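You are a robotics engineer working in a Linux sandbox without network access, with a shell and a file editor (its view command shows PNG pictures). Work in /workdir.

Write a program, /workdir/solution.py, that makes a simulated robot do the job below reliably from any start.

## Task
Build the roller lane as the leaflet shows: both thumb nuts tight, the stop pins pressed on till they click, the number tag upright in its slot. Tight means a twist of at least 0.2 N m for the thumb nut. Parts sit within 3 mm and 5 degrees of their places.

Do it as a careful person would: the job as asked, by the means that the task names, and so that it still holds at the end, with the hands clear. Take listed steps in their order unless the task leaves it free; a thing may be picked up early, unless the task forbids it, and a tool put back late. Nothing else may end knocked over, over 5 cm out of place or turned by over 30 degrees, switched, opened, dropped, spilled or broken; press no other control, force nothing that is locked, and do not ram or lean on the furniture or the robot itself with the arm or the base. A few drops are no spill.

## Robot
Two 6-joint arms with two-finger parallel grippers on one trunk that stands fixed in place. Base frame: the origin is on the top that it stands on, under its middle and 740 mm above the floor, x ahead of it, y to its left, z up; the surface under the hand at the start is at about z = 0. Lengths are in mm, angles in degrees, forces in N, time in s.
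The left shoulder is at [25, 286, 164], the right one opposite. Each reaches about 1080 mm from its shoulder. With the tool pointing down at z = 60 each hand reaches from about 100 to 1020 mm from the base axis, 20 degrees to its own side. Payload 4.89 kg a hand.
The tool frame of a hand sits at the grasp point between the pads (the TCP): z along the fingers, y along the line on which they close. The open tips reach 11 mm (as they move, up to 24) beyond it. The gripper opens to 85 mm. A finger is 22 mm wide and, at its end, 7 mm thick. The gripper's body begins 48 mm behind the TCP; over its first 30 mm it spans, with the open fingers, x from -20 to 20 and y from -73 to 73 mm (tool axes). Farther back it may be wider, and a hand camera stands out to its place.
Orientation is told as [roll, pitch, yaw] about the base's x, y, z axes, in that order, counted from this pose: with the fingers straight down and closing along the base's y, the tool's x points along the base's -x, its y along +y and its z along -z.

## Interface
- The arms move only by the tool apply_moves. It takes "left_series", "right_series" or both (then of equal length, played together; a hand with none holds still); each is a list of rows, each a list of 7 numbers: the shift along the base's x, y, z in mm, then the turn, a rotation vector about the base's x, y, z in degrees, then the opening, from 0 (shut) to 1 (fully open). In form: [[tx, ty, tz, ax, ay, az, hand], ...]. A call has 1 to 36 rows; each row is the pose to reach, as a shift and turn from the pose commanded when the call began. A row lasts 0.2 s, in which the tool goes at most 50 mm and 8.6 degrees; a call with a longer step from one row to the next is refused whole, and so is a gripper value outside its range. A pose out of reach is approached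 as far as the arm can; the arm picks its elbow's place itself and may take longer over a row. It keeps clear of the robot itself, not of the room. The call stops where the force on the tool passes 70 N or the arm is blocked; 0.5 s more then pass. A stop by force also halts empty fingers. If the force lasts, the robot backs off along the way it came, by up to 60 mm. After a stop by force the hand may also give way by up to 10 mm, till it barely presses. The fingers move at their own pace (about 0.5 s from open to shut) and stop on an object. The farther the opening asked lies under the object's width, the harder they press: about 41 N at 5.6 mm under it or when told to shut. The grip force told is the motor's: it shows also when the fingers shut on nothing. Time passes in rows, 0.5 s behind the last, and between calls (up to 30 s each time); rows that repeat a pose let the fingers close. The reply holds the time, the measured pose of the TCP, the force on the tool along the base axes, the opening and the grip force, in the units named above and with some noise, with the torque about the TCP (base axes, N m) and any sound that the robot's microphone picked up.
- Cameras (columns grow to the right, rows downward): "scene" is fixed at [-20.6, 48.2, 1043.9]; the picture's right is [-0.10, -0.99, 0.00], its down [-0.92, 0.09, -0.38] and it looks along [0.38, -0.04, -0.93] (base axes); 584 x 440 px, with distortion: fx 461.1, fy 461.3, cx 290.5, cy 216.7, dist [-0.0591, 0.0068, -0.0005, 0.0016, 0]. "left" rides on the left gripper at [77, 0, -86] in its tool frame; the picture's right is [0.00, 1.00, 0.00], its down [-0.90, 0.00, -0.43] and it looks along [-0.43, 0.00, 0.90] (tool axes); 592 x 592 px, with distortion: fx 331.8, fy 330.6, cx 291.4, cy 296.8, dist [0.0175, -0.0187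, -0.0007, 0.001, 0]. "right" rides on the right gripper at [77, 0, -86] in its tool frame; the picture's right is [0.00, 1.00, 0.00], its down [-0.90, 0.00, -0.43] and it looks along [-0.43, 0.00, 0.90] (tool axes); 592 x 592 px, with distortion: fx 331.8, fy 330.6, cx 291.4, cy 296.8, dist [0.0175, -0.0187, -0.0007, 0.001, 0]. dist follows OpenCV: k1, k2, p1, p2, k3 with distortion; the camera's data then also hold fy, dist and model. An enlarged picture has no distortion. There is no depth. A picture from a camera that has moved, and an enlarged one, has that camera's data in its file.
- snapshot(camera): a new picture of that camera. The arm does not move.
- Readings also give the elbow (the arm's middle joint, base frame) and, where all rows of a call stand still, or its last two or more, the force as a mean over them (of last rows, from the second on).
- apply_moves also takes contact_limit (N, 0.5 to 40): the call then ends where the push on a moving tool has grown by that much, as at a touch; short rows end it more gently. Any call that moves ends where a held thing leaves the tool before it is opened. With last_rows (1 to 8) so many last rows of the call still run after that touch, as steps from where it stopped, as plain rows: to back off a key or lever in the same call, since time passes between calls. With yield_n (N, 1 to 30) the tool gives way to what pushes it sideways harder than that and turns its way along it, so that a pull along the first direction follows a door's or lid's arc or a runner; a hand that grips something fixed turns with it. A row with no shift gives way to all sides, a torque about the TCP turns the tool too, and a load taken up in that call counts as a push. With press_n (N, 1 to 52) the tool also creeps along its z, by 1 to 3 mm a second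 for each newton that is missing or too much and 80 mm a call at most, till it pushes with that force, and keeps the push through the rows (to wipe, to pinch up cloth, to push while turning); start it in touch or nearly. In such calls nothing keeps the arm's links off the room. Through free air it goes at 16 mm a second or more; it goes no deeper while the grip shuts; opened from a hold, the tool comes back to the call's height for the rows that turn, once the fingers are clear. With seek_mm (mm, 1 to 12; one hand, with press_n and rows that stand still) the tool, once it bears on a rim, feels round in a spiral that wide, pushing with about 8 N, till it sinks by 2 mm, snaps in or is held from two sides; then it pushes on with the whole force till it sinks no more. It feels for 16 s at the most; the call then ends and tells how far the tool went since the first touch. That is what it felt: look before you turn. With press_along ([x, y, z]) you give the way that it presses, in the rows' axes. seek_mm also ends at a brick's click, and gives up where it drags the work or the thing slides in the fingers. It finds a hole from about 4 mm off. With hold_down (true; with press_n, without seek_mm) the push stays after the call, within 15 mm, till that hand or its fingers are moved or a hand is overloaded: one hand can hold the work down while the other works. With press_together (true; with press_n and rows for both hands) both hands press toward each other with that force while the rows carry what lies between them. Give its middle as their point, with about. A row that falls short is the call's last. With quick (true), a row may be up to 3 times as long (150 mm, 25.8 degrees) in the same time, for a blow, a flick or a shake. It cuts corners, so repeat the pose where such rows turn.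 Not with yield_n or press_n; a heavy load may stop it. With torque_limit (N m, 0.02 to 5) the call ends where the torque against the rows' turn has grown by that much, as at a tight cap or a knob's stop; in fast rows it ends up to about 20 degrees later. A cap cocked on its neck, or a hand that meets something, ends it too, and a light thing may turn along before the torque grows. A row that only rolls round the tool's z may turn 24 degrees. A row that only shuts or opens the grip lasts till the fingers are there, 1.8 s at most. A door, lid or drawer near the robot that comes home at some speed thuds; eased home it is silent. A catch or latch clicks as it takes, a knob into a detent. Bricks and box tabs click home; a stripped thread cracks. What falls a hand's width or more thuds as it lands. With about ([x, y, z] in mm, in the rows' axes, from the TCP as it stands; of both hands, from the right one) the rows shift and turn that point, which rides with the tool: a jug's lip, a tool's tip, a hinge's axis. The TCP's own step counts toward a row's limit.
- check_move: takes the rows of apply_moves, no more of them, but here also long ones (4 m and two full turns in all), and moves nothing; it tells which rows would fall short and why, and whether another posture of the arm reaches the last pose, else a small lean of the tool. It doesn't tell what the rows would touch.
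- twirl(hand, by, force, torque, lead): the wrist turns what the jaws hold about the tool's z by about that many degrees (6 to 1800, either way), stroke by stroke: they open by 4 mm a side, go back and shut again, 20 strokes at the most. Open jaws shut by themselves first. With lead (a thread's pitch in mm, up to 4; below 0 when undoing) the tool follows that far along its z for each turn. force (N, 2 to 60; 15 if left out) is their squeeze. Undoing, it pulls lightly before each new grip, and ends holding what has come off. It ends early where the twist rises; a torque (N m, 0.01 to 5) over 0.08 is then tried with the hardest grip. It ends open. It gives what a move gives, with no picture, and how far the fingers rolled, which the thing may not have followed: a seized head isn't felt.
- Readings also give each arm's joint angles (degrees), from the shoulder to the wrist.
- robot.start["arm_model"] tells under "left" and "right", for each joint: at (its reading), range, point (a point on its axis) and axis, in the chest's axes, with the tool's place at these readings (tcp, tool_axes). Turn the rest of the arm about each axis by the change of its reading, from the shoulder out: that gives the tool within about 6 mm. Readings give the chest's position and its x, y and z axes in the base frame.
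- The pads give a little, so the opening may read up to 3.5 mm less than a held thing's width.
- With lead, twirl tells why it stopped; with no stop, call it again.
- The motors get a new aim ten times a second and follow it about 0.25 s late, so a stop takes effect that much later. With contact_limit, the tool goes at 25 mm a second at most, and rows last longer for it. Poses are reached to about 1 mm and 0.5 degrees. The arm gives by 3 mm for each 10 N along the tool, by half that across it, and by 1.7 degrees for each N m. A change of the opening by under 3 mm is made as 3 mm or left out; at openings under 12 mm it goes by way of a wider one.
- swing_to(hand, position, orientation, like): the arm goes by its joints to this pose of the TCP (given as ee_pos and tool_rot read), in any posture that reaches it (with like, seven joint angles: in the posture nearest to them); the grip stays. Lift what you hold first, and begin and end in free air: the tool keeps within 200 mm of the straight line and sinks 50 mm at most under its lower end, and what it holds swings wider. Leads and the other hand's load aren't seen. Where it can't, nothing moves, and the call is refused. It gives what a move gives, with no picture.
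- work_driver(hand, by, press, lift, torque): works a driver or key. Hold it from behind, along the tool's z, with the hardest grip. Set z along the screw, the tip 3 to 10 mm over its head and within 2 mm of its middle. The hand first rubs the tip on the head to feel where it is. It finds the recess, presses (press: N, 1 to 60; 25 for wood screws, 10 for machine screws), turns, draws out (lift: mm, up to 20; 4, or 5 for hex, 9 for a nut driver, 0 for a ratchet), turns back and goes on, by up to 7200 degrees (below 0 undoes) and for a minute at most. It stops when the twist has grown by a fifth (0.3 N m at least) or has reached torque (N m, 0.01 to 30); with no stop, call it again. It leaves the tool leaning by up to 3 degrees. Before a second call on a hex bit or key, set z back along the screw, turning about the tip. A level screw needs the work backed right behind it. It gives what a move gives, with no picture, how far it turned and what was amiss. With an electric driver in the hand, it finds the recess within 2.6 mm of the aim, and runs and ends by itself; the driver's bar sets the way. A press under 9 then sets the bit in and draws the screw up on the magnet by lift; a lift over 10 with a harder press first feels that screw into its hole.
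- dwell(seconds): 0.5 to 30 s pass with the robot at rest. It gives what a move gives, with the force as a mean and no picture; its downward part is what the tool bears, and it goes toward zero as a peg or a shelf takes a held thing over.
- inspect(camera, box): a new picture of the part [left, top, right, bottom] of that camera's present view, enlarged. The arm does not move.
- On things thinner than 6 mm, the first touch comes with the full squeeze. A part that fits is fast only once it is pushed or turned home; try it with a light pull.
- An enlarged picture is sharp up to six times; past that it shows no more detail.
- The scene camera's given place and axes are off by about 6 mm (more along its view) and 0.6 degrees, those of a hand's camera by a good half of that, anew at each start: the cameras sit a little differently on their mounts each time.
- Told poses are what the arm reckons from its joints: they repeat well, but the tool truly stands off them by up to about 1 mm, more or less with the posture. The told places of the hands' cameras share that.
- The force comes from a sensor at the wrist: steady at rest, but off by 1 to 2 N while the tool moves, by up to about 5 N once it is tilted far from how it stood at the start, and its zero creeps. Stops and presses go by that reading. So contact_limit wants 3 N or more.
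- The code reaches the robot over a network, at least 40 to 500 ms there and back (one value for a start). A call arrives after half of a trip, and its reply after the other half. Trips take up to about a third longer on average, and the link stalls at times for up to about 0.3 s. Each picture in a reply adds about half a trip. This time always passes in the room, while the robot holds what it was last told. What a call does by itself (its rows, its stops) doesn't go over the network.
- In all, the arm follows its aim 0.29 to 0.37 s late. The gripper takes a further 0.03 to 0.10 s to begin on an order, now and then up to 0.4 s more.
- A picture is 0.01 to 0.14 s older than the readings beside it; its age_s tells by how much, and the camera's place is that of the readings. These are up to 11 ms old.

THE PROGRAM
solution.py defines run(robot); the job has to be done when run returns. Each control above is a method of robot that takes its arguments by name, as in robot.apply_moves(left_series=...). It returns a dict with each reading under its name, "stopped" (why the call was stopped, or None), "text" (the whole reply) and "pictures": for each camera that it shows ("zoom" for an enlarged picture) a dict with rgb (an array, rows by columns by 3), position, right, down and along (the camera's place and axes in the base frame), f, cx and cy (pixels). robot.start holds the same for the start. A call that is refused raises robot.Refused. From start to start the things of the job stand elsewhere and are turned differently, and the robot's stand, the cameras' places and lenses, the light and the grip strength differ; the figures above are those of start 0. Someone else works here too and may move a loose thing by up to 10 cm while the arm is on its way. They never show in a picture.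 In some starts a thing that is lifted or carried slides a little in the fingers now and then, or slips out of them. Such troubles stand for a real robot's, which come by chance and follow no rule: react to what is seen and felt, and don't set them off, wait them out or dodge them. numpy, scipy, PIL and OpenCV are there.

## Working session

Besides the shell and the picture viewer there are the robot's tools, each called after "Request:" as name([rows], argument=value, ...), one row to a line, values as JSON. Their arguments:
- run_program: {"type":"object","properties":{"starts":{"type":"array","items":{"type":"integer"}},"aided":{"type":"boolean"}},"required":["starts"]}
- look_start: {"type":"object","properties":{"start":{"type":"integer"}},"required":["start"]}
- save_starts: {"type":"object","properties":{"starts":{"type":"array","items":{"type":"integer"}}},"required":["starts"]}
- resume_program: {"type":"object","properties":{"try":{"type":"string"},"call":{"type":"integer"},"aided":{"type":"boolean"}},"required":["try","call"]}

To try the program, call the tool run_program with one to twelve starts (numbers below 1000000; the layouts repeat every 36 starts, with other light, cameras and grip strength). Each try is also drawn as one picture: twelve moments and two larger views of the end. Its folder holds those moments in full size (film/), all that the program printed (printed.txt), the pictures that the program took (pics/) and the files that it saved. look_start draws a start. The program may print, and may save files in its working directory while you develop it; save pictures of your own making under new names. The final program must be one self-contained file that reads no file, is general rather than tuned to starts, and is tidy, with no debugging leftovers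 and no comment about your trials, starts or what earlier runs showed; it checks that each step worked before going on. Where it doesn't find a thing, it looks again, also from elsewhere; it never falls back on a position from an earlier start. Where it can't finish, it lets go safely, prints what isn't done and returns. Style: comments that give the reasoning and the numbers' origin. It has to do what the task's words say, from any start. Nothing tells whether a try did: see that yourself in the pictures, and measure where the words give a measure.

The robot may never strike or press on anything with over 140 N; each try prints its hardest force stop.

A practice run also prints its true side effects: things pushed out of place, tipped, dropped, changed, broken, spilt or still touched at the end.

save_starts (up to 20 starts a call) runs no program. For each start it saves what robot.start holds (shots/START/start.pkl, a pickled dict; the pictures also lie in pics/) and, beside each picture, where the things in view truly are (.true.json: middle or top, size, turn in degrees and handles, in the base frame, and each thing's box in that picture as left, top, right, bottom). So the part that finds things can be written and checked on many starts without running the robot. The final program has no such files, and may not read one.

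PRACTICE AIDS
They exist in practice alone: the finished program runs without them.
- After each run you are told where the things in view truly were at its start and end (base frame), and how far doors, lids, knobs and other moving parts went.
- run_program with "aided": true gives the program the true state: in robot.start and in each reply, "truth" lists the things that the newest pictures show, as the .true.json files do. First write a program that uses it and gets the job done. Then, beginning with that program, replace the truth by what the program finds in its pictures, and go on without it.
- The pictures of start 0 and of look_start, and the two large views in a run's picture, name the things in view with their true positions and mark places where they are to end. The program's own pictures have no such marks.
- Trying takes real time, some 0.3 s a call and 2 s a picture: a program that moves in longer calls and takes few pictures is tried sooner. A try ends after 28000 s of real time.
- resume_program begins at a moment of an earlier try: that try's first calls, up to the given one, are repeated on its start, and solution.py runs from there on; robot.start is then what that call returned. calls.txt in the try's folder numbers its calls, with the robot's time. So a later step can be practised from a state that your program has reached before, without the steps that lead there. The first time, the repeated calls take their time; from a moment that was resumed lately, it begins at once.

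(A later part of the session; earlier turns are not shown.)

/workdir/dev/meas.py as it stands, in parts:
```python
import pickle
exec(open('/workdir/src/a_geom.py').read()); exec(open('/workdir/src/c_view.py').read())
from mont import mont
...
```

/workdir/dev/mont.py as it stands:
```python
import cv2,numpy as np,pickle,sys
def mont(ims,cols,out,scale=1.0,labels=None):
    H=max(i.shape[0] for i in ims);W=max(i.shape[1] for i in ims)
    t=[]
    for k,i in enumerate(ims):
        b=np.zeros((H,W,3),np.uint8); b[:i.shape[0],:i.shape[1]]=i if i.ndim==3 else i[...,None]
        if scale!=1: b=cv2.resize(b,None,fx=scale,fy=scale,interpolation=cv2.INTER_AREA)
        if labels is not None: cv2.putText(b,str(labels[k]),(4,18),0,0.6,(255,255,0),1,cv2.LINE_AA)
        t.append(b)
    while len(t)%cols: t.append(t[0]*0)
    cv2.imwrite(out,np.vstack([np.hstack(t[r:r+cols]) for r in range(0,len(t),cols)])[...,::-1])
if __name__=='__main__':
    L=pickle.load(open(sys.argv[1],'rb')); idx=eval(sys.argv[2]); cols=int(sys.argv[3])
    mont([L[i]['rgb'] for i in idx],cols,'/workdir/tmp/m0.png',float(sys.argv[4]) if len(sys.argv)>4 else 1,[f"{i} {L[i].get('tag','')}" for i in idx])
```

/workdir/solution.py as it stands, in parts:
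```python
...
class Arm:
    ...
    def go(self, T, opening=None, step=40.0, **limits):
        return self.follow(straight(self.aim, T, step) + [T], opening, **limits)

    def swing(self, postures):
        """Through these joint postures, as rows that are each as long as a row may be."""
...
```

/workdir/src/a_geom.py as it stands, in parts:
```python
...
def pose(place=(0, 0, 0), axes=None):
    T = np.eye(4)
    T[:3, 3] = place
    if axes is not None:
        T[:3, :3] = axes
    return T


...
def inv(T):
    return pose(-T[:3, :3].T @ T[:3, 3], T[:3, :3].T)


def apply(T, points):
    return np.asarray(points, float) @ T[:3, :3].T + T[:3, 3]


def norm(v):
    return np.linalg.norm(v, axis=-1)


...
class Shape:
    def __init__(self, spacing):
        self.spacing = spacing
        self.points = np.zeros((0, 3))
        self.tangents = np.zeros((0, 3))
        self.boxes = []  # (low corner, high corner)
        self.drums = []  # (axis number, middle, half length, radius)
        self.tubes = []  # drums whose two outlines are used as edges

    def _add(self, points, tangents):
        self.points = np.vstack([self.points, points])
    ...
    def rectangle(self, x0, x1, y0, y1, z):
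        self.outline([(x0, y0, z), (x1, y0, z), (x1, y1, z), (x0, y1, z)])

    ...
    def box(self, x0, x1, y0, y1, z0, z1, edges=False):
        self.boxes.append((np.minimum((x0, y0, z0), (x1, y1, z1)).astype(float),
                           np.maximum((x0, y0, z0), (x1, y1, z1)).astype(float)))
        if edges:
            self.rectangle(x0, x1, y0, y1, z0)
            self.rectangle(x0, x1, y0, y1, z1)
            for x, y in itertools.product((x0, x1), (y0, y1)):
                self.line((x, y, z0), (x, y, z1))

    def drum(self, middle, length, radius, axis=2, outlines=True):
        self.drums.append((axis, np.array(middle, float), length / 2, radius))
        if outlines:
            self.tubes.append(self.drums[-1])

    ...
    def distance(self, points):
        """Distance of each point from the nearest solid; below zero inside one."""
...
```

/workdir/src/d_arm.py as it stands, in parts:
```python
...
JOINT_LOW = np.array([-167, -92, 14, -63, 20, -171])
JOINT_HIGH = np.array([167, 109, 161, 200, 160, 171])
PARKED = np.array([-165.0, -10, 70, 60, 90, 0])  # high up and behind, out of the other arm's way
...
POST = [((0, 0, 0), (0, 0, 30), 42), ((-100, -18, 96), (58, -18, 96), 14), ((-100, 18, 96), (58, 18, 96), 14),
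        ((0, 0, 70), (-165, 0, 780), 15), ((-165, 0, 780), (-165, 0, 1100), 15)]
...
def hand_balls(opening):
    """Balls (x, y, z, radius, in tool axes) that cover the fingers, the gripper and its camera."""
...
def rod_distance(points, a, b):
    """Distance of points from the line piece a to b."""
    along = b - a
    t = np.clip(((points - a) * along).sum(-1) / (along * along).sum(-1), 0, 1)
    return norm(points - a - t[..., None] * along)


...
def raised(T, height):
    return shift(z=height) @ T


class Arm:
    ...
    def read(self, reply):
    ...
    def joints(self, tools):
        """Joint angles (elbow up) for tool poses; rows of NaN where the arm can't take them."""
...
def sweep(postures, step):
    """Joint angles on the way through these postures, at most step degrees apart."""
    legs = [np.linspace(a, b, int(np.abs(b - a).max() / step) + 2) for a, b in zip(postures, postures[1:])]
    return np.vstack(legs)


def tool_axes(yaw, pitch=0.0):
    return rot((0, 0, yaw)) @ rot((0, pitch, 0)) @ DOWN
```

View /workdir/tmp/m0.png

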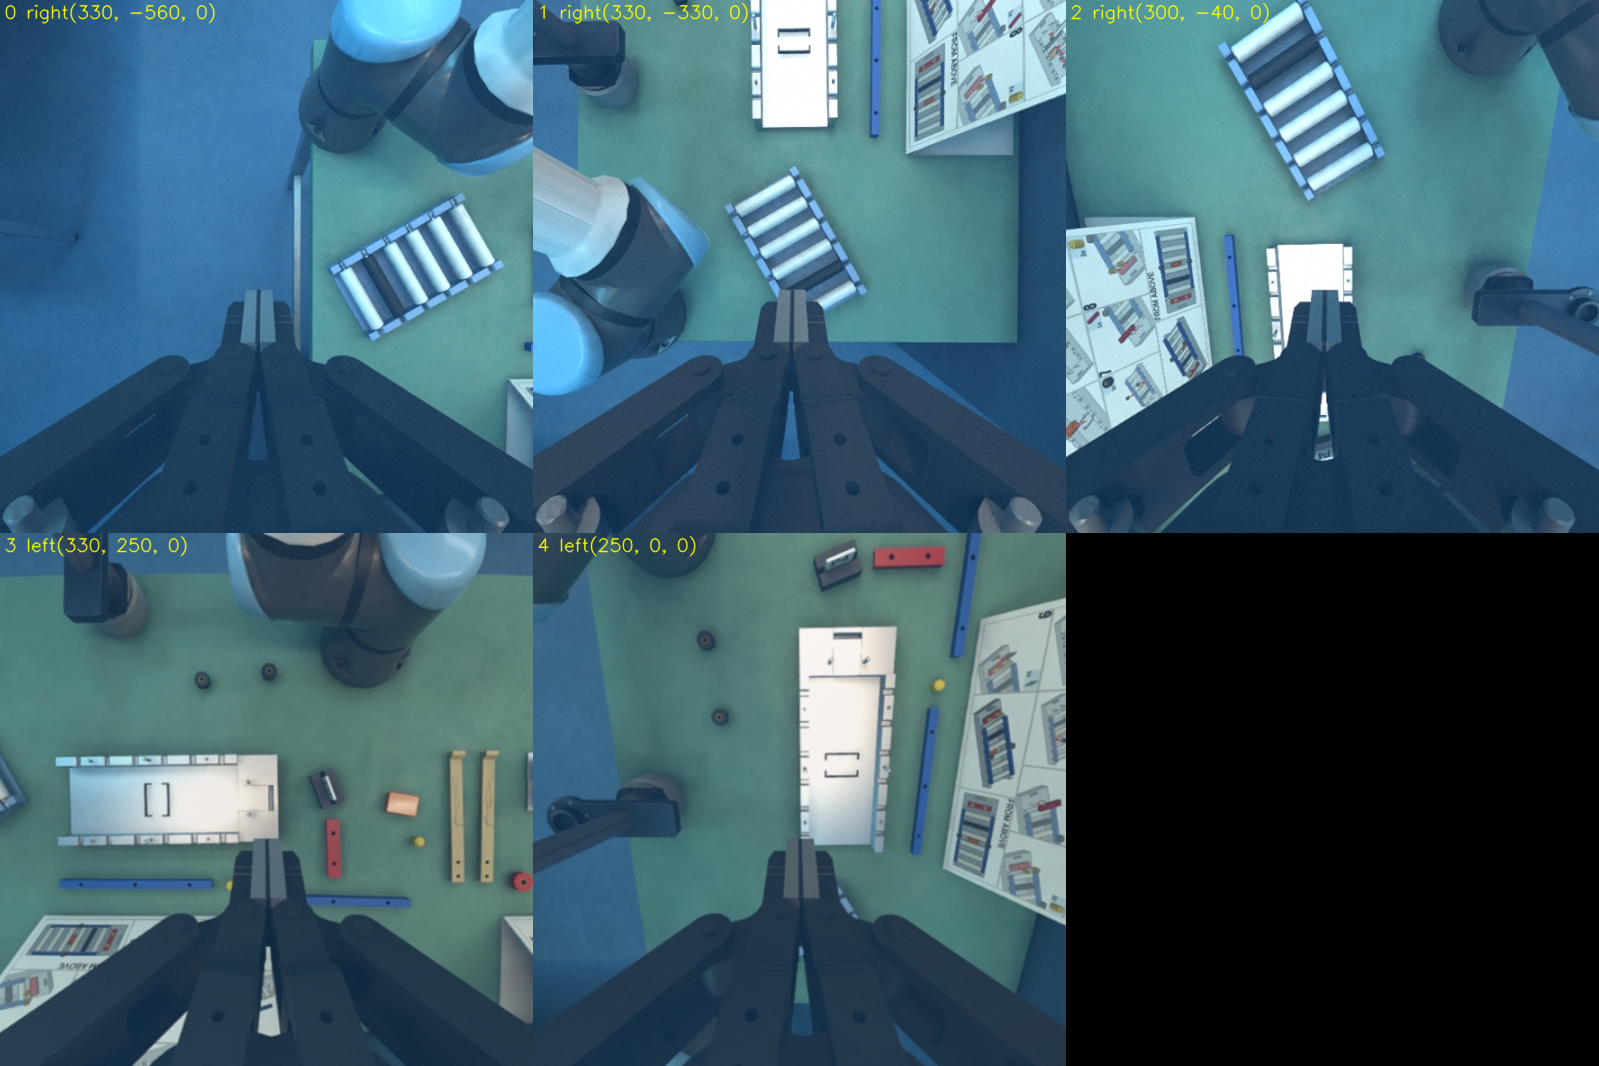

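```bash
cd /workdir; cat > src/f_room.py <<'E'
# ----------------------------------------------------------------------------------------------
# The room: what the arms keep clear of, and routes between postures.
# ----------------------------------------------------------------------------------------------

CELL = 5.0
GRID_X, GRID_Y = np.arange(-200, 900, CELL), np.arange(-1000, 900, CELL)
GRID = np.stack(np.meshgrid(GRID_X, GRID_Y, [0.0], indexing="ij"), -1)[:, :, 0]
LEVELS = np.array([15, 30, 45, 60, 80, 100, 125, 150, 180, 220, 280])  # a leaflet is 265 high
NO_LOAD = np.zeros((0, 4))


class Room:
    def __init__(self, arms):
        self.arms = arms
        self.things = []  # the kit's things that have been found
        self.wall = 680.0  # until it is seen: no nearer than the leaflet's stand
        self.set_heights(np.full(GRID.shape[:2], LEVELS[-1]))

    def set_heights(self, heights):
        """Keep, for each level, how far each cell is from foreign things that reach that level."""
        self.heights = heights
        lower = np.r_[0, LEVELS[:-1]]
        self.clutter = np.stack([cv2.distanceTransform((heights <= h).astype(np.uint8), cv2.DIST_L2, 5)
                                 for h in lower], -1) * CELL - CELL / 2

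    def from_clutter(self, points):
        i = np.clip(np.round((points[:, 0] - GRID_X[0]) / CELL).astype(int), 0, len(GRID_X) - 1)
        j = np.clip(np.round((points[:, 1] - GRID_Y[0]) / CELL).astype(int), 0, len(GRID_Y) - 1)
        return np.hypot(np.clip(self.clutter[i, j], 0, 999), np.maximum(points[:, 2:] - LEVELS, 0)).min(1)

    def from_things(self, points, without=()):
        """Distance of points from the table, the wall, foreign things and the kit."""
        best = np.minimum(np.minimum(points[:, 2], self.wall - points[:, 0]), self.from_clutter(points))
        for thing in self.things:
            if thing.at is not None and thing not in without:
                near = norm(points - thing.at[:3, 3]) < thing.shape.radius + 80
                best[near] = np.minimum(best[near], thing.shape.distance(apply(inv(thing.at), points[near])))
        return best

    def clearance(self, arm, q, opening, load=NO_LOAD, without=()):
        """For each posture, the mm to spare toward the robot itself, and toward things.

        The robot stops its own rows some 20 to 35 mm short of its links and 15 mm short of the
        post, so these margins are taken off."""
        tools, rods = arm.links(q)
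        balls = np.vstack([hand_balls(opening), load])
        hand = np.einsum("nij,kj->nki", tools[:, :3, :3], balls[:, :3]) + tools[:, None, :3, 3]
        radii = balls[:, 3]

        def beads(some):
            return (np.concatenate([np.linspace(a, b, 6, axis=1) for a, b, _ in some], 1),
                    np.repeat([r for _, _, r in some], 6))

        def spare(points, sizes, others, margin):
            return np.min([(rod_distance(points, np.reshape(a, (-1, 1, 3)), np.reshape(b, (-1, 1, 3)))
                            - sizes).min(1) - r for a, b, r in others], 0) - margin

        other = next(a for a in self.arms if a is not arm)
        far_tool, far_rods = other.links(other.q)
        far_rods.append((apply(far_tool[0], (0, 0, -200)), apply(far_tool[0], (0, 0, -50)), 100))
        links, wrists = beads(rods[2:]), beads(rods[5:])
        body = np.min([spare(hand, radii, rods[:3], 30), spare(*wrists, rods[:3], 42),
                       spare(hand, radii, rods[4:5], 15),
                       spare(hand, radii, POST, 15), spare(*links, POST, 30),
                       spare(hand, radii, far_rods, 35), spare(*links, far_rods, 35)], 0)
        points, sizes = np.concatenate([hand, wrists[0]], 1), np.r_[radii, wrists[1]]
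        things = (self.from_things(points.reshape(-1, 3), without).reshape(points.shape[:2]) - sizes).min(1)
        return body, things

    def route(self, arm, goal, opening, load=NO_LOAD, without=()):
        """Postures that lead to the goal posture through free air, or None."""
        ends = np.array([arm.q, goal])
        body, things = self.clearance(arm, ends, opening, load, without)
        # 20 mm from things covers the corners that the arm cuts; the ends may be nearer already.
        least_body, least_things = min(0, body.min() - 3), min(20, things.min() - 3)

        def free(way):
            for step in (12, 2):
                b, t = self.clearance(arm, sweep([arm.q, *way], step), opening, load, without)
                if b.min() < least_body or t.min() < least_things:
                    return False
            return True

        def ways():
            yield [goal]
            tools = arm.links(ends)[0]
            for height in (60, 140, 240, 340):
                top = min(tools[:, 2, 3]) + height
                lifted = arm.joints([raised(T, max(top - T[2, 3], 0)) for T in tools])
                if not np.isnan(lifted).any():
                    yield [*lifted, goal]
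            folded = [np.r_[q[0], PARKED[1:5], q[5]] for q in ends]
            yield from ([folded[0], goal], [folded[1], goal], [*folded, goal])
            random = np.random.default_rng(0)
            for _ in range(150):
                via = np.linspace(*ends, 4)[1:3] + random.normal(0, (20, 15, 20, 20, 15, 30)) - (0, 10, 10, 20, 0, 0)
                yield [*np.clip(via, JOINT_LOW, JOINT_HIGH), goal]

        return next((way for way in ways() if free(way)), None)
E
python3 - <<'E'
import re
p='/workdir/src/a_geom.py'; s=open(p).read()
s=s.replace('''        self.tubes = []  # drums whose two outlines are used as edges
''','''        self.tubes = []  # drums whose two outlines are used as edges
        self.radius = 0.0  # of a ball about the origin that holds all solids
''')
s=s.replace('''        if edges:
            self.rectangle(x0, x1, y0, y1, z0)''','''        self.radius = max(self.radius, norm(np.abs(self.boxes[-1]).max(0)))
        if edges:
            self.rectangle(x0, x1, y0, y1, z0)''')
s=s.replace('''        if outlines:
''','''        self.radius = max(self.radius, norm(np.array(middle)) + np.hypot(length / 2, radius))
        if outlines:
''')
open(p,'w').write(s)
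E
cat > dev/lib.py <<'E'
import pickle,sys,time,glob,json,os
for f in sorted(glob.glob('/workdir/src/[a-y]_*.py')): exec(compile(open(f).read(),f,'exec'))
sys.path.insert(0,'/workdir/dev')
from mont import mont
class Fake:
    def __init__(s,n): s.start=pickle.load(open(f'/workdir/shots/{n}/start.pkl','rb'))
E
cat > dev/t1.py <<'E'
exec(open('/workdir/dev/lib.py').read())
rb=Fake(0); L,R=Arm(rb,'left'),Arm(rb,'right'); room=Room([L,R])
SURVEY={'right':[(340,-330,90,25),(340,-400,-90,25),(330,30,90,25)],'left':[(330,430,90,25),(470,330,0,25),(330,200,-90,25),(330,-100,-90,25)]}
for a,o in ((R,L),(L,R)):
    o.q=PARKED.copy(); a.q=PARKED.copy()
    for x,y,yaw,pitch in SURVEY[a.name]:
        Q=tool_axes(yaw,pitch); T=pose(np.array((x,y,500))-Q@a.camera[:3,3],Q); q=a.joints(T)[0]
        t=time.time(); w=room.route(a,q,0); print(a.name,x,y,q.round(),np.round(room.clearance(a,q,0)).ravel(),w and len(w),round(time.time()-t,2)); a.q=q
    print(room.route(a,PARKED,0))
E
python3 dev/t1.py
```

```text
right 340 -330 [ 17. -21. 102.  73. 114. -71.] [45. 85.] 1 0.05
right 340 -400 [-49. -28. 103.  55.  74.  39.] [68. 85.] 1 0.03
right 330 30 [ 53.  21.  56.  57. 105. -34.] [54. 85.] 1 0.03
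[array([ 53.23379778, -10.        ,  70.        ,  60.        ,
        90.        , -34.10473402]), array([-165.,  -10.,   70.,   60.,   90.,    0.])]
left 330 430 [-54. -27. 102.  54.  76.  33.] [68. 84.] 1 0.03
left 470 330 [-5.  8. 72. 55. 92. -4.] [69. 26.] 1 0.02
left 330 200 [ 35.  -8.  91.  68. 110. -52.] [45. 84.] 1 0.02
left 330 -100 [ 57.  33.  39.  50. 103. -31.] [51. 84.] 1 0.02
[array([ 56.74834514, -10.        ,  70.        ,  60.        ,
        90.        , -30.72042668]), array([-165.,  -10.,   70.,   60.,   90.,    0.])]
```

```bash
cd /workdir; sed -i 's/self.wall = 680.0/self.wall = 630.0/' src/f_room.py; cat > dev/e7.py <<'E'
import pickle
def run(robot):
    L,R=Arm(robot,'left'),Arm(robot,'right'); room=Room([L,R])
    log=[]
    for a in (L,R):
        T=a.at.copy(); T[2,3]=440; a.go(T,opening=0)
    def to(a,q):
        way=room.route(a,q,0)
        if way is None: print('no route',a.name,a.q,q); return
        if not a.swing(way): print('short',a.name,q,a.q,a.stopped)
    SURVEY={'right':[(340,-330,90,25),(340,-400,-90,25),(330,30,90,25)],'left':[(330,430,90,25),(410,330,0,22),(330,200,-90,25),(330,-100,-90,25)]}
    for a,o in ((R,L),(L,R)):
        to(o,PARKED)
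        for x,y,yaw,pitch in SURVEY[a.name]:
            Q=tool_axes(yaw,pitch); T=pose(np.array((x,y,500))-Q@a.camera[:3,3],Q); to(a,a.joints(T)[0])
            r=robot.snapshot(camera=a.name)
            p=dict(r['pictures'][a.name]); p.update(hand=a.name,tool=a.at,q=(L.q,R.q),opening=a.opening,truth=r.get('truth'),tag=f'{a.name}{x,y}'); log.append(p)
    pickle.dump(log,open('log.pkl','wb'))
E
cat src/[a-y]_*.py dev/e7.py > solution.py
```

```text
(no output)
```

Request:
run_program(starts=[0,1,2,3,4,5,8,9,11,16,18,32], aided=true)

```text
start 0: the program ran to its end; ended at 59 s after 24 calls; force stops 0; side effects: none; picture: runs/012_start0/film.png
truly, at the start (base frame, mm): lane frame middle [250.0, -63.0, 33.0], turned -88.0 degrees; tag reader middle [83.0, 128.0, 8.0], turned -38.0 degrees; lane roller middle [245.0, -309.0, 24.0], turned -63.0 degrees; brake roller middle [320.0, -459.0, 24.0], turned -63.0 degrees; lane roller middle [264.0, -346.0, 24.0], turned -63.0 degrees; lane roller middle [283.0, -384.0, 24.0], turned -63.0 degrees; lane roller middle [301.0, -421.0, 24.0], turned -63.0 degrees; lane roller middle [339.0, -496.0, 24.0], turned -63.0 degrees; guide rail middle [376.0, 35.0, 7.0], turned -90.0 degrees; guide rail middle [411.0, -3.0, 7.0], turned -90.0 degrees; stop bar middle [454.0, 244.0, 6.0], turned -116.0 degrees; number tag middle [267.0, 175.0, 24.0], turned -2.0 degrees; thumb nut middle [407.0, 333.0, 9.0], turned -124.0 degrees; stop pin middle [232.0, 303.0, 11.0], turned 123.0 degrees; thumb nut middle [341.0, 269.0, 9.0], turned 39.0 degrees; stop pin middle [334.0, 167.0, 11.0], turned 50.0 degrees
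truly, at the end (base frame, mm): lane frame middle [250.0, -63.0, 33.0], turned -88.0 degrees; tag reader middle [83.0, 128.0, 8.0], turned -38.0 degrees; lane roller middle [245.0, -309.0, 24.0], turned -63.0 degrees; brake roller middle [320.0, -459.0, 24.0], turned -63.0 degrees; lane roller middle [264.0, -346.0, 24.0], turned -63.0 degrees; lane roller middle [283.0, -384.0, 24.0], turned -63.0 degrees; lane roller middle [301.0, -421.0, 24.0], turned -63.0 degrees; lane roller middle [339.0, -496.0, 24.0], turned -63.0 degrees; guide rail middle [376.0, 35.0, 7.0], turned -90.0 degrees; guide rail middle [411.0, -3.0, 7.0], turned -90.0 degrees; stop bar middle [454.0, 244.0, 6.0], turned -116.0 degrees; number tag middle [267.0, 175.0, 24.0], turned -2.0 degrees; thumb nut middle [407.0, 333.0, 9.0], turned -124.0 degrees; stop pin middle [232.0, 303.0, 11.0], turned 123.0 degrees; thumb nut middle [341.0, 269.0, 9.0], turned 39.0 degrees; stop pin middle [334.0, 167.0, 11.0], turned 50.0 degrees

start 1: the program ran to its end; ended at 59 s after 24 calls; force stops 0; side effects: none; picture: runs/012_start1/film.png
truly, at the start (base frame, mm): lane frame middle [312.0, -22.0, 33.0], turned -89.0 degrees; tag reader middle [412.0, 379.0, 8.0], turned -135.0 degrees; lane roller middle [307.0, -248.0, 24.0], turned -96.0 degrees; brake roller middle [288.0, -415.0, 24.0], turned -96.0 degrees; lane roller middle [302.0, -289.0, 24.0], turned -96.0 degrees; lane roller middle [298.0, -331.0, 24.0], turned -96.0 degrees; lane roller middle [293.0, -373.0, 24.0], turned -96.0 degrees; lane roller middle [284.0, -456.0, 24.0], turned -96.0 degrees; guide rail middle [409.0, 41.0, 7.0], turned -89.0 degrees; guide rail middle [442.0, 19.0, 7.0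], turned -91.0 degrees; stop bar middle [412.0, 208.0, 6.0], turned -92.0 degrees; number tag middle [294.0, 290.0, 24.0], turned -35.0 degrees; thumb nut middle [138.0, -26.0, 9.0], turned -138.0 degrees; stop pin middle [118.0, 100.0, 11.0], turned -176.0 degrees; thumb nut middle [475.0, 265.0, 9.0], turned -153.0 degrees; leaflet middle [586.0, 17.0, 133.0], turned -91.0 degrees
truly, at the end (base frame, mm): lane frame middle [312.0, -22.0, 33.0], turned -89.0 degrees; tag reader middle [412.0, 379.0, 8.0], turned -135.0 degrees; lane roller middle [307.0, -248.0, 24.0], turned -96.0 degrees; brake roller middle [288.0, -415.0, 24.0], turned -96.0 degrees; lane roller middle [302.0, -289.0, 24.0], turned -96.0 degrees; lane roller middle [298.0, -331.0, 24.0], turned -96.0 degrees; lane roller middle [293.0, -373.0, 24.0], turned -96.0 degrees; lane roller middle [284.0, -456.0, 24.0], turned -96.0 degrees; guide rail middle [409.0, 41.0, 7.0], turned -89.0 degrees; guide rail middle [442.0, 19.0, 7.0], turned -91.0 degrees; stop bar middle [412.0, 208.0, 6.0], turned -92.0 degrees; number tag middle [294.0, 290.0, 24.0], turned -35.0 degrees; thumb nut middle [138.0, -26.0, 9.0], turned -138.0 degrees; stop pin middle [118.0, 100.0, 11.0], turned -176.0 degrees; thumb nut middle [475.0, 265.0, 9.0], turned -153.0 degrees; stop pin middle [218.0, 412.0, 11.0], turned -50.0 degrees

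start 2: the program ran to its end; ended at 65 s after 25 calls; force stops 0; side effects: none; picture: runs/012_start2/film.png
truly, at the start (base frame, mm): lane frame middle [296.0, -295.0, 33.0], turned -88.0 degrees; tag reader middle [407.0, -69.0, 8.0], turned 145.0 degrees; lane roller middle [294.0, -593.0, 24.0], turned -109.0 degrees; brake roller middle [240.0, -753.0, 24.0], turned -109.0 degrees; lane roller middle [280.0, -633.0, 24.0], turned -109.0 degrees; lane roller middle [267.0, -673.0, 24.0], turned -109.0 degrees; lane roller middle [254.0, -713.0, 24.0], turned -109.0 degrees; lane roller middle [227.0, -793.0, 24.0], turned -109.0 degrees; guide rail middle [409.0, -408.0, 7.0], turned -91.0 degrees; guide rail middle [465.0, -257.0, 7.0], turned 90.0 degrees; stop bar middle [580.0, 95.0, 6.0], turned -99.0 degrees; number tag middle [176.0, -71.0, 24.0], turned -19.0 degrees; thumb nut middle [222.0, 50.0, 9.0], turned -111.0 degrees; stop pin middle [420.0, 4.0, 11.0], turned 70.0 degrees; thumb nut middle [315.0, -3.0, 9.0], turned 107.0 degrees; stop pin middle [142.0, -283.0, 11.0], turned -161.0 degrees
truly, at the end (base frame, mm): lane frame middle [296.0, -295.0, 33.0], turned -88.0 degrees; tag reader middle [407.0, -69.0, 8.0], turned 145.0 degrees; lane roller middle [294.0, -593.0, 24.0], turned -109.0 degrees; brake roller middle [240.0, -753.0, 24.0], turned -109.0 degrees; lane roller middle [280.0, -633.0, 24.0], turned -109.0 degrees; lane roller middle [267.0, -673.0, 24.0], turned -109.0 degrees; lane roller middle [254.0, -713.0, 24.0], turned -109.0 degrees; lane roller middle [227.0, -793.0, 24.0], turned -109.0 degrees; guide rail middle [409.0, -408.0, 7.0], turned -91.0 degrees; guide rail middle [465.0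, -257.0, 7.0], turned 90.0 degrees; stop bar middle [580.0, 95.0, 6.0], turned -99.0 degrees; number tag middle [176.0, -71.0, 24.0], turned -19.0 degrees; thumb nut middle [222.0, 50.0, 9.0], turned -111.0 degrees; stop pin middle [420.0, 4.0, 11.0], turned 70.0 degrees; thumb nut middle [315.0, -3.0, 9.0], turned 107.0 degrees; stop pin middle [142.0, -283.0, 11.0], turned -161.0 degrees

start 3: the program ran to its end; ended at 56 s after 24 calls; force stops 0; side effects: none; picture: runs/012_start3/film.png
truly, at the start (base frame, mm): lane frame middle [292.0, 105.0, 33.0], turned -85.0 degrees; tag reader middle [358.0, 418.0, 8.0], turned -176.0 degrees; lane roller middle [374.0, -146.0, 24.0], turned -96.0 degrees; brake roller middle [355.0, -313.0, 24.0], turned -96.0 degrees; lane roller middle [369.0, -188.0, 24.0], turned -96.0 degrees; lane roller middle [364.0, -229.0, 24.0], turned -96.0 degrees; lane roller middle [360.0, -271.0, 24.0], turned -96.0 degrees; lane roller middle [350.0, -355.0, 24.0], turned -96.0 degrees; guide rail middle [406.0, 101.0, 7.0], turned -90.0 degrees; guide rail middle [436.0, 41.0, 7.0], turned -90.0 degrees; stop bar middle [447.0, 284.0, 6.0], turned 177.0 degrees; thumb nut middle [422.0, 409.0, 9.0], turned -157.0 degrees; stop pin middle [233.0, 353.0, 11.0], turned 180.0 degrees; thumb nut middle [505.0, 339.0, 9.0], turned -164.0 degrees; stop pin middle [273.0, 368.0, 11.0], turned 61.0 degrees; leaflet middle [601.0, 78.0, 133.0], turned -92.0 degrees
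truly, at the end (base frame, mm): lane frame middle [292.0, 105.0, 33.0], turned -85.0 degrees; tag reader middle [358.0, 418.0, 8.0], turned -176.0 degrees; lane roller middle [374.0, -146.0, 24.0], turned -96.0 degrees; brake roller middle [355.0, -313.0, 24.0], turned -96.0 degrees; lane roller middle [369.0, -188.0, 24.0], turned -96.0 degrees; lane roller middle [364.0, -229.0, 24.0], turned -96.0 degrees; lane roller middle [360.0, -271.0, 24.0], turned -96.0 degrees; lane roller middle [350.0, -355.0, 24.0], turned -96.0 degrees; guide rail middle [406.0, 101.0, 7.0], turned -90.0 degrees; guide rail middle [436.0, 41.0, 7.0], turned -90.0 degrees; stop bar middle [447.0, 284.0, 6.0], turned 177.0 degrees; number tag middle [147.0, 300.0, 24.0], turned -4.0 degrees; thumb nut middle [422.0, 409.0, 9.0], turned -157.0 degrees; stop pin middle [233.0, 353.0, 11.0], turned 180.0 degrees; thumb nut middle [505.0, 339.0, 9.0], turned -164.0 degrees; stop pin middle [273.0, 368.0, 11.0], turned 61.0 degrees

start 4: the program ran to its end; ended at 70 s after 25 calls; force stops 0; side effects: none; picture: runs/012_start4/film.png
truly, at the start (base frame, mm): lane frame middle [161.0, -232.0, 33.0], turned 160.0 degrees; tag reader middle [185.0, -48.0, 8.0], turned -10.0 degrees; lane roller middle [389.0, -446.0, 24.0], turned -115.0 degrees; brake roller middle [319.0, -599.0, 24.0], turned -115.0 degrees; lane roller middle [372.0, -485.0, 24.0], turned -115.0 degrees; lane roller middle [354.0, -523.0, 24.0], turned -115.0 degrees; lane roller middle [337.0, -561.0, 24.0], turned -115.0 degrees; lane roller middle [302.0, -637.0, 24.0], turned -115.0 degrees; guide rail middle [415.0, -233.0, 7.0], turned -85.0 degrees; guide rail middle [467.0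, -221.0, 7.0], turned -95.0 degrees; stop bar middle [262.0, 185.0, 6.0], turned -50.0 degrees; number tag middle [375.0, 70.0, 24.0], turned 27.0 degrees; thumb nut middle [285.0, 110.0, 9.0], turned -167.0 degrees; stop pin middle [452.0, 30.0, 11.0], turned 96.0 degrees; thumb nut middle [524.0, 45.0, 9.0], turned -156.0 degrees; stop pin middle [392.0, 134.0, 11.0], turned 81.0 degrees
truly, at the end (base frame, mm): lane frame middle [161.0, -232.0, 33.0], turned 160.0 degrees; tag reader middle [185.0, -48.0, 8.0], turned -10.0 degrees; lane roller middle [389.0, -446.0, 24.0], turned -115.0 degrees; lane roller middle [372.0, -485.0, 24.0], turned -115.0 degrees; lane roller middle [354.0, -523.0, 24.0], turned -115.0 degrees; lane roller middle [337.0, -561.0, 24.0], turned -115.0 degrees; guide rail middle [415.0, -233.0, 7.0], turned -85.0 degrees; guide rail middle [467.0, -221.0, 7.0], turned -95.0 degrees; stop bar middle [262.0, 185.0, 6.0], turned -50.0 degrees; number tag middle [375.0, 70.0, 24.0], turned 27.0 degrees; thumb nut middle [285.0, 110.0, 9.0], turned -167.0 degrees; stop pin middle [452.0, 30.0, 11.0], turned 96.0 degrees; thumb nut middle [524.0, 45.0, 9.0], turned -156.0 degrees; stop pin middle [392.0, 134.0, 11.0], turned 81.0 degrees; leaflet middle [605.0, -238.0, 133.0], turned -92.0 degrees; tag holder middle [375.0, 70.0, 10.0], turned -63.0 degrees

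start 5: the program ran to its end; ended at 71 s after 25 calls; force stops 0; side effects: none; picture: runs/012_start5/film.png
truly, at the start (base frame, mm): lane frame middle [185.0, -192.0, 33.0], turned 168.0 degrees; tag reader middle [208.0, 59.0, 8.0], turned 130.0 degrees; lane roller middle [393.0, -394.0, 24.0], turned -101.0 degrees; brake roller middle [360.0, -559.0, 24.0], turned -101.0 degrees; lane roller middle [385.0, -435.0, 24.0], turned -101.0 degrees; lane roller middle [376.0, -476.0, 24.0], turned -101.0 degrees; lane roller middle [368.0, -518.0, 24.0], turned -101.0 degrees; lane roller middle [352.0, -600.0, 24.0], turned -101.0 degrees; guide rail middle [409.0, -133.0, 7.0], turned -85.0 degrees; guide rail middle [467.0, -187.0, 7.0], turned -86.0 degrees; stop bar middle [452.0, 137.0, 6.0], turned 159.0 degrees; number tag middle [321.0, 176.0, 24.0], turned -35.0 degrees; thumb nut middle [231.0, -2.0, 9.0], turned 67.0 degrees; stop pin middle [512.0, 103.0, 11.0], turned 118.0 degrees; thumb nut middle [455.0, 273.0, 9.0], turned -23.0 degrees; stop pin middle [478.0, 220.0, 11.0], turned -120.0 degrees
truly, at the end (base frame, mm): lane frame middle [185.0, -192.0, 33.0], turned 168.0 degrees; tag reader middle [208.0, 59.0, 8.0], turned 130.0 degrees; lane roller middle [393.0, -394.0, 24.0], turned -101.0 degrees; brake roller middle [360.0, -559.0, 24.0], turned -101.0 degrees; lane roller middle [385.0, -435.0, 24.0], turned -101.0 degrees; lane roller middle [376.0, -476.0, 24.0], turned -101.0 degrees; lane roller middle [368.0, -518.0, 24.0], turned -101.0 degrees; lane roller middle [352.0, -600.0, 24.0], turned -101.0 degrees; guide rail middle [409.0, -133.0, 7.0], turned -85.0 degrees; guide rail middle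 [467.0, -187.0, 7.0], turned -86.0 degrees; stop bar middle [452.0, 137.0, 6.0], turned 159.0 degrees; number tag middle [321.0, 176.0, 24.0], turned -35.0 degrees; thumb nut middle [231.0, -2.0, 9.0], turned 67.0 degrees; stop pin middle [512.0, 103.0, 11.0], turned 118.0 degrees; thumb nut middle [455.0, 273.0, 9.0], turned -23.0 degrees; stop pin middle [478.0, 220.0, 11.0], turned -120.0 degrees

start 8: the program ran to its end; ended at 67 s after 24 calls; force stops 0; side effects: none; picture: runs/012_start8/film.png
truly, at the start (base frame, mm): lane frame middle [273.0, 79.0, 33.0], turned -87.0 degrees; tag reader middle [174.0, 460.0, 8.0], turned -166.0 degrees; lane roller middle [348.0, -161.0, 24.0], turned -80.0 degrees; brake roller middle [377.0, -326.0, 24.0], turned -80.0 degrees; lane roller middle [355.0, -202.0, 24.0], turned -80.0 degrees; lane roller middle [363.0, -244.0, 24.0], turned -80.0 degrees; lane roller middle [370.0, -285.0, 24.0], turned -80.0 degrees; lane roller middle [385.0, -368.0, 24.0], turned -80.0 degrees; guide rail middle [406.0, 134.0, 7.0], turned 85.0 degrees; guide rail middle [455.0, 163.0, 7.0], turned -94.0 degrees; stop bar middle [462.0, 466.0, 6.0], turned -145.0 degrees; number tag middle [226.0, 380.0, 24.0], turned -13.0 degrees; thumb nut middle [330.0, 413.0, 9.0], turned 176.0 degrees; thumb nut middle [345.0, 520.0, 9.0], turned 109.0 degrees; stop pin middle [368.0, 359.0, 11.0], turned 68.0 degrees; leaflet middle [583.0, 92.0, 133.0], turned -90.0 degrees
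truly, at the end (base frame, mm): lane frame middle [273.0, 79.0, 33.0], turned -87.0 degrees; tag reader middle [174.0, 460.0, 8.0], turned -166.0 degrees; lane roller middle [348.0, -161.0, 24.0], turned -80.0 degrees; brake roller middle [377.0, -326.0, 24.0], turned -80.0 degrees; lane roller middle [355.0, -202.0, 24.0], turned -80.0 degrees; lane roller middle [363.0, -244.0, 24.0], turned -80.0 degrees; lane roller middle [370.0, -285.0, 24.0], turned -80.0 degrees; lane roller middle [385.0, -368.0, 24.0], turned -80.0 degrees; guide rail middle [406.0, 134.0, 7.0], turned 85.0 degrees; guide rail middle [455.0, 163.0, 7.0], turned -94.0 degrees; stop bar middle [462.0, 466.0, 6.0], turned -145.0 degrees; number tag middle [226.0, 380.0, 24.0], turned -13.0 degrees; thumb nut middle [330.0, 413.0, 9.0], turned 176.0 degrees; stop pin middle [99.0, 283.0, 11.0], turned 7.0 degrees; thumb nut middle [345.0, 520.0, 9.0], turned 109.0 degrees; stop pin middle [368.0, 359.0, 11.0], turned 68.0 degrees

start 9: the program ran to its end; ended at 57 s after 24 calls; force stops 0; side effects: none; picture: runs/012_start9/film.png
truly, at the start (base frame, mm): lane frame middle [232.0, -2.0, 33.0], turned 83.0 degrees; tag reader middle [420.0, 339.0, 8.0], turned 19.0 degrees; lane roller middle [385.0, -274.0, 24.0], turned -80.0 degrees; brake roller middle [414.0, -439.0, 24.0], turned -80.0 degrees; lane roller middle [392.0, -315.0, 24.0], turned -80.0 degrees; lane roller middle [400.0, -357.0, 24.0], turned -80.0 degrees; lane roller middle [407.0, -398.0, 24.0], turned -80.0 degrees; lane roller middle [421.0, -481.0, 24.0], turned -80.0 degrees; guide rail middle [374.0, -26.0, 7.0], turned 84.0 degrees; guide rail middle [461.0, 99.0, 7.0], turned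 -88.0 degrees; number tag middle [262.0, 232.0, 24.0], turned -14.0 degrees; thumb nut middle [259.0, 384.0, 9.0], turned 139.0 degrees; stop pin middle [583.0, 344.0, 11.0], turned 171.0 degrees; thumb nut middle [326.0, 323.0, 9.0], turned 175.0 degrees; stop pin middle [322.0, 259.0, 11.0], turned -118.0 degrees; leaflet middle [625.0, -20.0, 133.0], turned -90.0 degrees
truly, at the end (base frame, mm): lane frame middle [232.0, -2.0, 33.0], turned 83.0 degrees; tag reader middle [420.0, 339.0, 8.0], turned 19.0 degrees; lane roller middle [385.0, -274.0, 24.0], turned -80.0 degrees; brake roller middle [414.0, -439.0, 24.0], turned -80.0 degrees; lane roller middle [392.0, -315.0, 24.0], turned -80.0 degrees; lane roller middle [400.0, -357.0, 24.0], turned -80.0 degrees; lane roller middle [407.0, -398.0, 24.0], turned -80.0 degrees; lane roller middle [421.0, -481.0, 24.0], turned -80.0 degrees; guide rail middle [374.0, -26.0, 7.0], turned 84.0 degrees; guide rail middle [461.0, 99.0, 7.0], turned -88.0 degrees; stop bar middle [158.0, 263.0, 6.0], turned -179.0 degrees; number tag middle [262.0, 232.0, 24.0], turned -14.0 degrees; thumb nut middle [259.0, 384.0, 9.0], turned 139.0 degrees; stop pin middle [583.0, 344.0, 11.0], turned 171.0 degrees; thumb nut middle [326.0, 323.0, 9.0], turned 175.0 degrees; stop pin middle [322.0, 259.0, 11.0], turned -118.0 degrees

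start 11: the program ran to its end; ended at 60 s after 24 calls; force stops 0; side effects: none; picture: runs/012_start11/film.png
truly, at the start (base frame, mm): lane frame middle [165.0, 63.0, 33.0], turned -90.0 degrees; tag reader middle [308.0, 389.0, 8.0], turned -70.0 degrees; lane roller middle [225.0, -192.0, 24.0], turned -68.0 degrees; brake roller middle [287.0, -348.0, 24.0], turned -68.0 degrees; lane roller middle [240.0, -231.0, 24.0], turned -68.0 degrees; lane roller middle [256.0, -270.0, 24.0], turned -68.0 degrees; lane roller middle [271.0, -309.0, 24.0], turned -68.0 degrees; lane roller middle [303.0, -387.0, 24.0], turned -68.0 degrees; guide rail middle [286.0, 59.0, 7.0], turned -81.0 degrees; guide rail middle [361.0, 20.0, 7.0], turned -93.0 degrees; stop bar middle [500.0, 360.0, 6.0], turned 177.0 degrees; number tag middle [252.0, 297.0, 24.0], turned -13.0 degrees; thumb nut middle [193.0, 374.0, 9.0], turned -156.0 degrees; stop pin middle [416.0, 360.0, 11.0], turned 103.0 degrees; thumb nut middle [33.0, 290.0, 9.0], turned 130.0 degrees; leaflet middle [509.0, 8.0, 133.0], turned -93.0 degrees
truly, at the end (base frame, mm): lane frame middle [165.0, 63.0, 33.0], turned -90.0 degrees; lane roller middle [225.0, -192.0, 24.0], turned -68.0 degrees; brake roller middle [287.0, -348.0, 24.0], turned -68.0 degrees; lane roller middle [240.0, -231.0, 24.0], turned -68.0 degrees; lane roller middle [256.0, -270.0, 24.0], turned -68.0 degrees; lane roller middle [271.0, -309.0, 24.0], turned -68.0 degrees; lane roller middle [303.0, -387.0, 24.0], turned -68.0 degrees; guide rail middle [286.0, 59.0, 7.0], turned -81.0 degrees; guide rail middle [361.0, 20.0, 7.0], turned -93.0 degrees; stop bar middle [500.0, 360.0, 6.0], turned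 177.0 degrees; number tag middle [252.0, 297.0, 24.0], turned -13.0 degrees; thumb nut middle [33.0, 290.0, 9.0], turned 130.0 degrees; stop pin middle [156.0, 302.0, 11.0], turned -97.0 degrees; leaflet middle [509.0, 8.0, 133.0], turned -93.0 degrees; roller holder middle [264.0, -291.0, 14.0], turned -68.0 degrees

start 16: the program ran to its end; ended at 49 s after 22 calls; force stops 0; side effects: pressed on df head with the arm or base; picture: runs/012_start16/film.png
truly, at the start (base frame, mm): lane frame middle [152.0, -54.0, 33.0], turned -92.0 degrees; tag reader middle [344.0, 226.0, 8.0], turned 45.0 degrees; lane roller middle [296.0, -294.0, 24.0], turned -101.0 degrees; brake roller middle [264.0, -459.0, 24.0], turned -101.0 degrees; lane roller middle [288.0, -335.0, 24.0], turned -101.0 degrees; lane roller middle [280.0, -376.0, 24.0], turned -101.0 degrees; lane roller middle [272.0, -418.0, 24.0], turned -101.0 degrees; lane roller middle [256.0, -500.0, 24.0], turned -101.0 degrees; guide rail middle [283.0, -115.0, 7.0], turned -97.0 degrees; guide rail middle [332.0, -76.0, 7.0], turned -90.0 degrees; stop bar middle [314.0, 127.0, 6.0], turned -111.0 degrees; number tag middle [211.0, 212.0, 24.0], turned 18.0 degrees; thumb nut middle [465.0, 280.0, 9.0], turned -17.0 degrees; stop pin middle [367.0, 52.0, 11.0], turned 99.0 degrees; thumb nut middle [367.0, 297.0, 9.0], turned -112.0 degrees; stop pin middle [289.0, 306.0, 11.0], turned -167.0 degrees
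truly, at the end (base frame, mm): lane frame middle [152.0, -54.0, 33.0], turned -92.0 degrees; tag reader middle [344.0, 226.0, 8.0], turned 45.0 degrees; lane roller middle [296.0, -294.0, 24.0], turned -101.0 degrees; brake roller middle [264.0, -459.0, 24.0], turned -101.0 degrees; lane roller middle [288.0, -335.0, 24.0], turned -101.0 degrees; lane roller middle [280.0, -376.0, 24.0], turned -101.0 degrees; lane roller middle [272.0, -418.0, 24.0], turned -101.0 degrees; lane roller middle [256.0, -500.0, 24.0], turned -101.0 degrees; guide rail middle [283.0, -115.0, 7.0], turned -97.0 degrees; guide rail middle [332.0, -76.0, 7.0], turned -90.0 degrees; stop bar middle [314.0, 127.0, 6.0], turned -111.0 degrees; number tag middle [211.0, 212.0, 24.0], turned 18.0 degrees; thumb nut middle [465.0, 280.0, 9.0], turned -17.0 degrees; stop pin middle [367.0, 52.0, 11.0], turned 99.0 degrees; thumb nut middle [367.0, 297.0, 9.0], turned -112.0 degrees; stop pin middle [289.0, 306.0, 11.0], turned -167.0 degrees
short left [-165.  -10.   70.   60.   90.    0.] [-144.5  -10.1   70.1   59.9   89.6    1.5] stopped in row 14 (left hand): the arm was blocked; the commanded pose is now the measured one
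short right [-165.  -10.   70.   60.   90.    0.] [ 53.4  16.5  58.1  56.9 102.3 -33.7] stopped in row 3 (left hand): the arm was blocked (upper arm on something outside); the commanded pose is now the measured one
short left [-54.01849669 -27.33286119 102.16076874  54.15444609  75.62315739
  33.34588523] [-144.2  -10.3   70.3   59.7   89.4    1.5] stopped in row 2 (left hand): the arm was blocked; the commanded pose is now the measured one
short left [-5.19841577 -1.38056792 81.95154258 58.65287452 91.94506377 -4.82174134] [-143.7  -10.3   70.3   59.7   89.4    1.5] stopped in row 2 (left hand): the arm was blocked (upper arm on something outside); the commanded pose is now the measured one
short left [ 35.35007223  -8.15134794  90.79645141  67.54664079 110.1635505
 -51.95029288] [ 12.8  -8.4  88.3  66.5 107.6 -45.5] None
short left [ 56.76272966  32.85788117  38.67522925  50.22616144 103.39365659
 -30.70665039] [ 12.8  -8.4  88.   66.2 107.4 -45.5] None

start 18: the program ran to its end; ended at 56 s after 24 calls; force stops 0; side effects: none; picture: runs/012_start18/film.png
truly, at the start (base frame, mm): lane frame middle [296.0, 102.0, 33.0], turned -91.0 degrees; tag reader middle [173.0, 121.0, 8.0], turned 73.0 degrees; lane roller middle [414.0, -185.0, 24.0], turned -107.0 degrees; brake roller middle [365.0, -346.0, 24.0], turned -107.0 degrees; lane roller middle [401.0, -225.0, 24.0], turned -107.0 degrees; lane roller middle [389.0, -265.0, 24.0], turned -107.0 degrees; lane roller middle [377.0, -306.0, 24.0], turned -107.0 degrees; lane roller middle [353.0, -386.0, 24.0], turned -107.0 degrees; guide rail middle [415.0, 133.0, 7.0], turned -90.0 degrees; guide rail middle [469.0, 112.0, 7.0], turned -90.0 degrees; stop bar middle [276.0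, 441.0, 6.0], turned -80.0 degrees; number tag middle [165.0, 320.0, 24.0], turned 13.0 degrees; thumb nut middle [478.0, 334.0, 9.0], turned -118.0 degrees; stop pin middle [289.0, 310.0, 11.0], turned 10.0 degrees; thumb nut middle [242.0, 374.0, 9.0], turned -90.0 degrees; stop pin middle [356.0, 431.0, 11.0], turned 16.0 degrees
truly, at the end (base frame, mm): lane frame middle [296.0, 102.0, 33.0], turned -91.0 degrees; tag reader middle [173.0, 121.0, 8.0], turned 73.0 degrees; lane roller middle [414.0, -185.0, 24.0], turned -107.0 degrees; brake roller middle [365.0, -346.0, 24.0], turned -107.0 degrees; lane roller middle [401.0, -225.0, 24.0], turned -107.0 degrees; lane roller middle [389.0, -265.0, 24.0], turned -107.0 degrees; lane roller middle [377.0, -306.0, 24.0], turned -107.0 degrees; lane roller middle [353.0, -386.0, 24.0], turned -107.0 degrees; guide rail middle [415.0, 133.0, 7.0], turned -90.0 degrees; guide rail middle [469.0, 112.0, 7.0], turned -90.0 degrees; stop bar middle [276.0, 441.0, 6.0], turned -80.0 degrees; number tag middle [165.0, 320.0, 24.0], turned 13.0 degrees; thumb nut middle [478.0, 334.0, 9.0], turned -118.0 degrees; stop pin middle [289.0, 310.0, 11.0], turned 10.0 degrees; stop pin middle [356.0, 431.0, 11.0], turned 16.0 degrees; roller holder middle [383.0, -286.0, 14.0], turned -107.0 degrees

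start 32: the program ran to its end; ended at 62 s after 25 calls; force stops 0; side effects: none; picture: runs/012_start32/film.png
truly, at the start (base frame, mm): lane frame middle [238.0, -309.0, 33.0], turned -82.0 degrees; tag reader middle [560.0, 46.0, 8.0], turned 20.0 degrees; lane roller middle [292.0, -578.0, 24.0], turned -114.0 degrees; brake roller middle [224.0, -731.0, 24.0], turned -114.0 degrees; lane roller middle [275.0, -616.0, 24.0], turned -114.0 degrees; lane roller middle [258.0, -654.0, 24.0], turned -114.0 degrees; lane roller middle [241.0, -693.0, 24.0], turned -114.0 degrees; lane roller middle [207.0, -769.0, 24.0], turned -114.0 degrees; guide rail middle [403.0, -352.0, 7.0], turned -88.0 degrees; guide rail middle [444.0, -229.0, 7.0], turned -89.0 degrees; stop bar middle [313.0, -4.0, 6.0], turned 31.0 degrees; number tag middle [386.0, -150.0, 24.0], turned -5.0 degrees; thumb nut middle [413.0, -24.0, 9.0], turned -76.0 degrees; stop pin middle [192.0, 67.0, 11.0], turned 6.0 degrees; thumb nut middle [449.0, 24.0, 9.0], turned -107.0 degrees; stop pin middle [251.0, -52.0, 11.0], turned 35.0 degrees
truly, at the end (base frame, mm): lane frame middle [238.0, -309.0, 33.0], turned -82.0 degrees; tag reader middle [560.0, 46.0, 8.0], turned 20.0 degrees; lane roller middle [292.0, -578.0, 24.0], turned -114.0 degrees; brake roller middle [224.0, -731.0, 24.0], turned -114.0 degrees; lane roller middle [275.0, -616.0, 24.0], turned -114.0 degrees; lane roller middle [258.0, -654.0, 24.0], turned -114.0 degrees; lane roller middle [241.0, -693.0, 24.0], turned -114.0 degrees; guide rail middle [403.0, -352.0, 7.0], turned -88.0 degrees; guide rail middle [444.0, -229.0, 7.0], turned -89.0 degrees; stop bar middle [313.0, -4.0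, 6.0], turned 31.0 degrees; number tag middle [386.0, -150.0, 24.0], turned -5.0 degrees; thumb nut middle [413.0, -24.0, 9.0], turned -76.0 degrees; stop pin middle [192.0, 67.0, 11.0], turned 6.0 degrees; thumb nut middle [449.0, 24.0, 9.0], turned -107.0 degrees; stop pin middle [251.0, -52.0, 11.0], turned 35.0 degrees; tag holder middle [386.0, -150.0, 10.0], turned -95.0 degrees
```

```bash
cd /workdir; ls runs/012_start16/film; python3 - <<'E'
import cv2,glob,sys
sys.path.insert(0,'dev'); from mont import mont
f=sorted(glob.glob('runs/012_start16/film/*'))
ims=[cv2.imread('shots/16/pics/000_scene.png')[...,::-1]]+[cv2.resize(cv2.imread(f[k]),None,fx=1,fy=1)[...,::-1] for k in (0,3,-1)]
print([i.shape for i in ims]); mont(ims,2,'tmp/m0.png')
E
```

```text
00_0s.png
01_9s.png
02_9s.png
03_16s.png
04_22s.png
05_22s.png
06_30s.png
07_30s.png
08_37s.png
09_44s.png
10_44s.png
11_49s.png
[(440, 584, 3), (400, 640, 3), (400, 640, 3), (400, 640, 3)]
```

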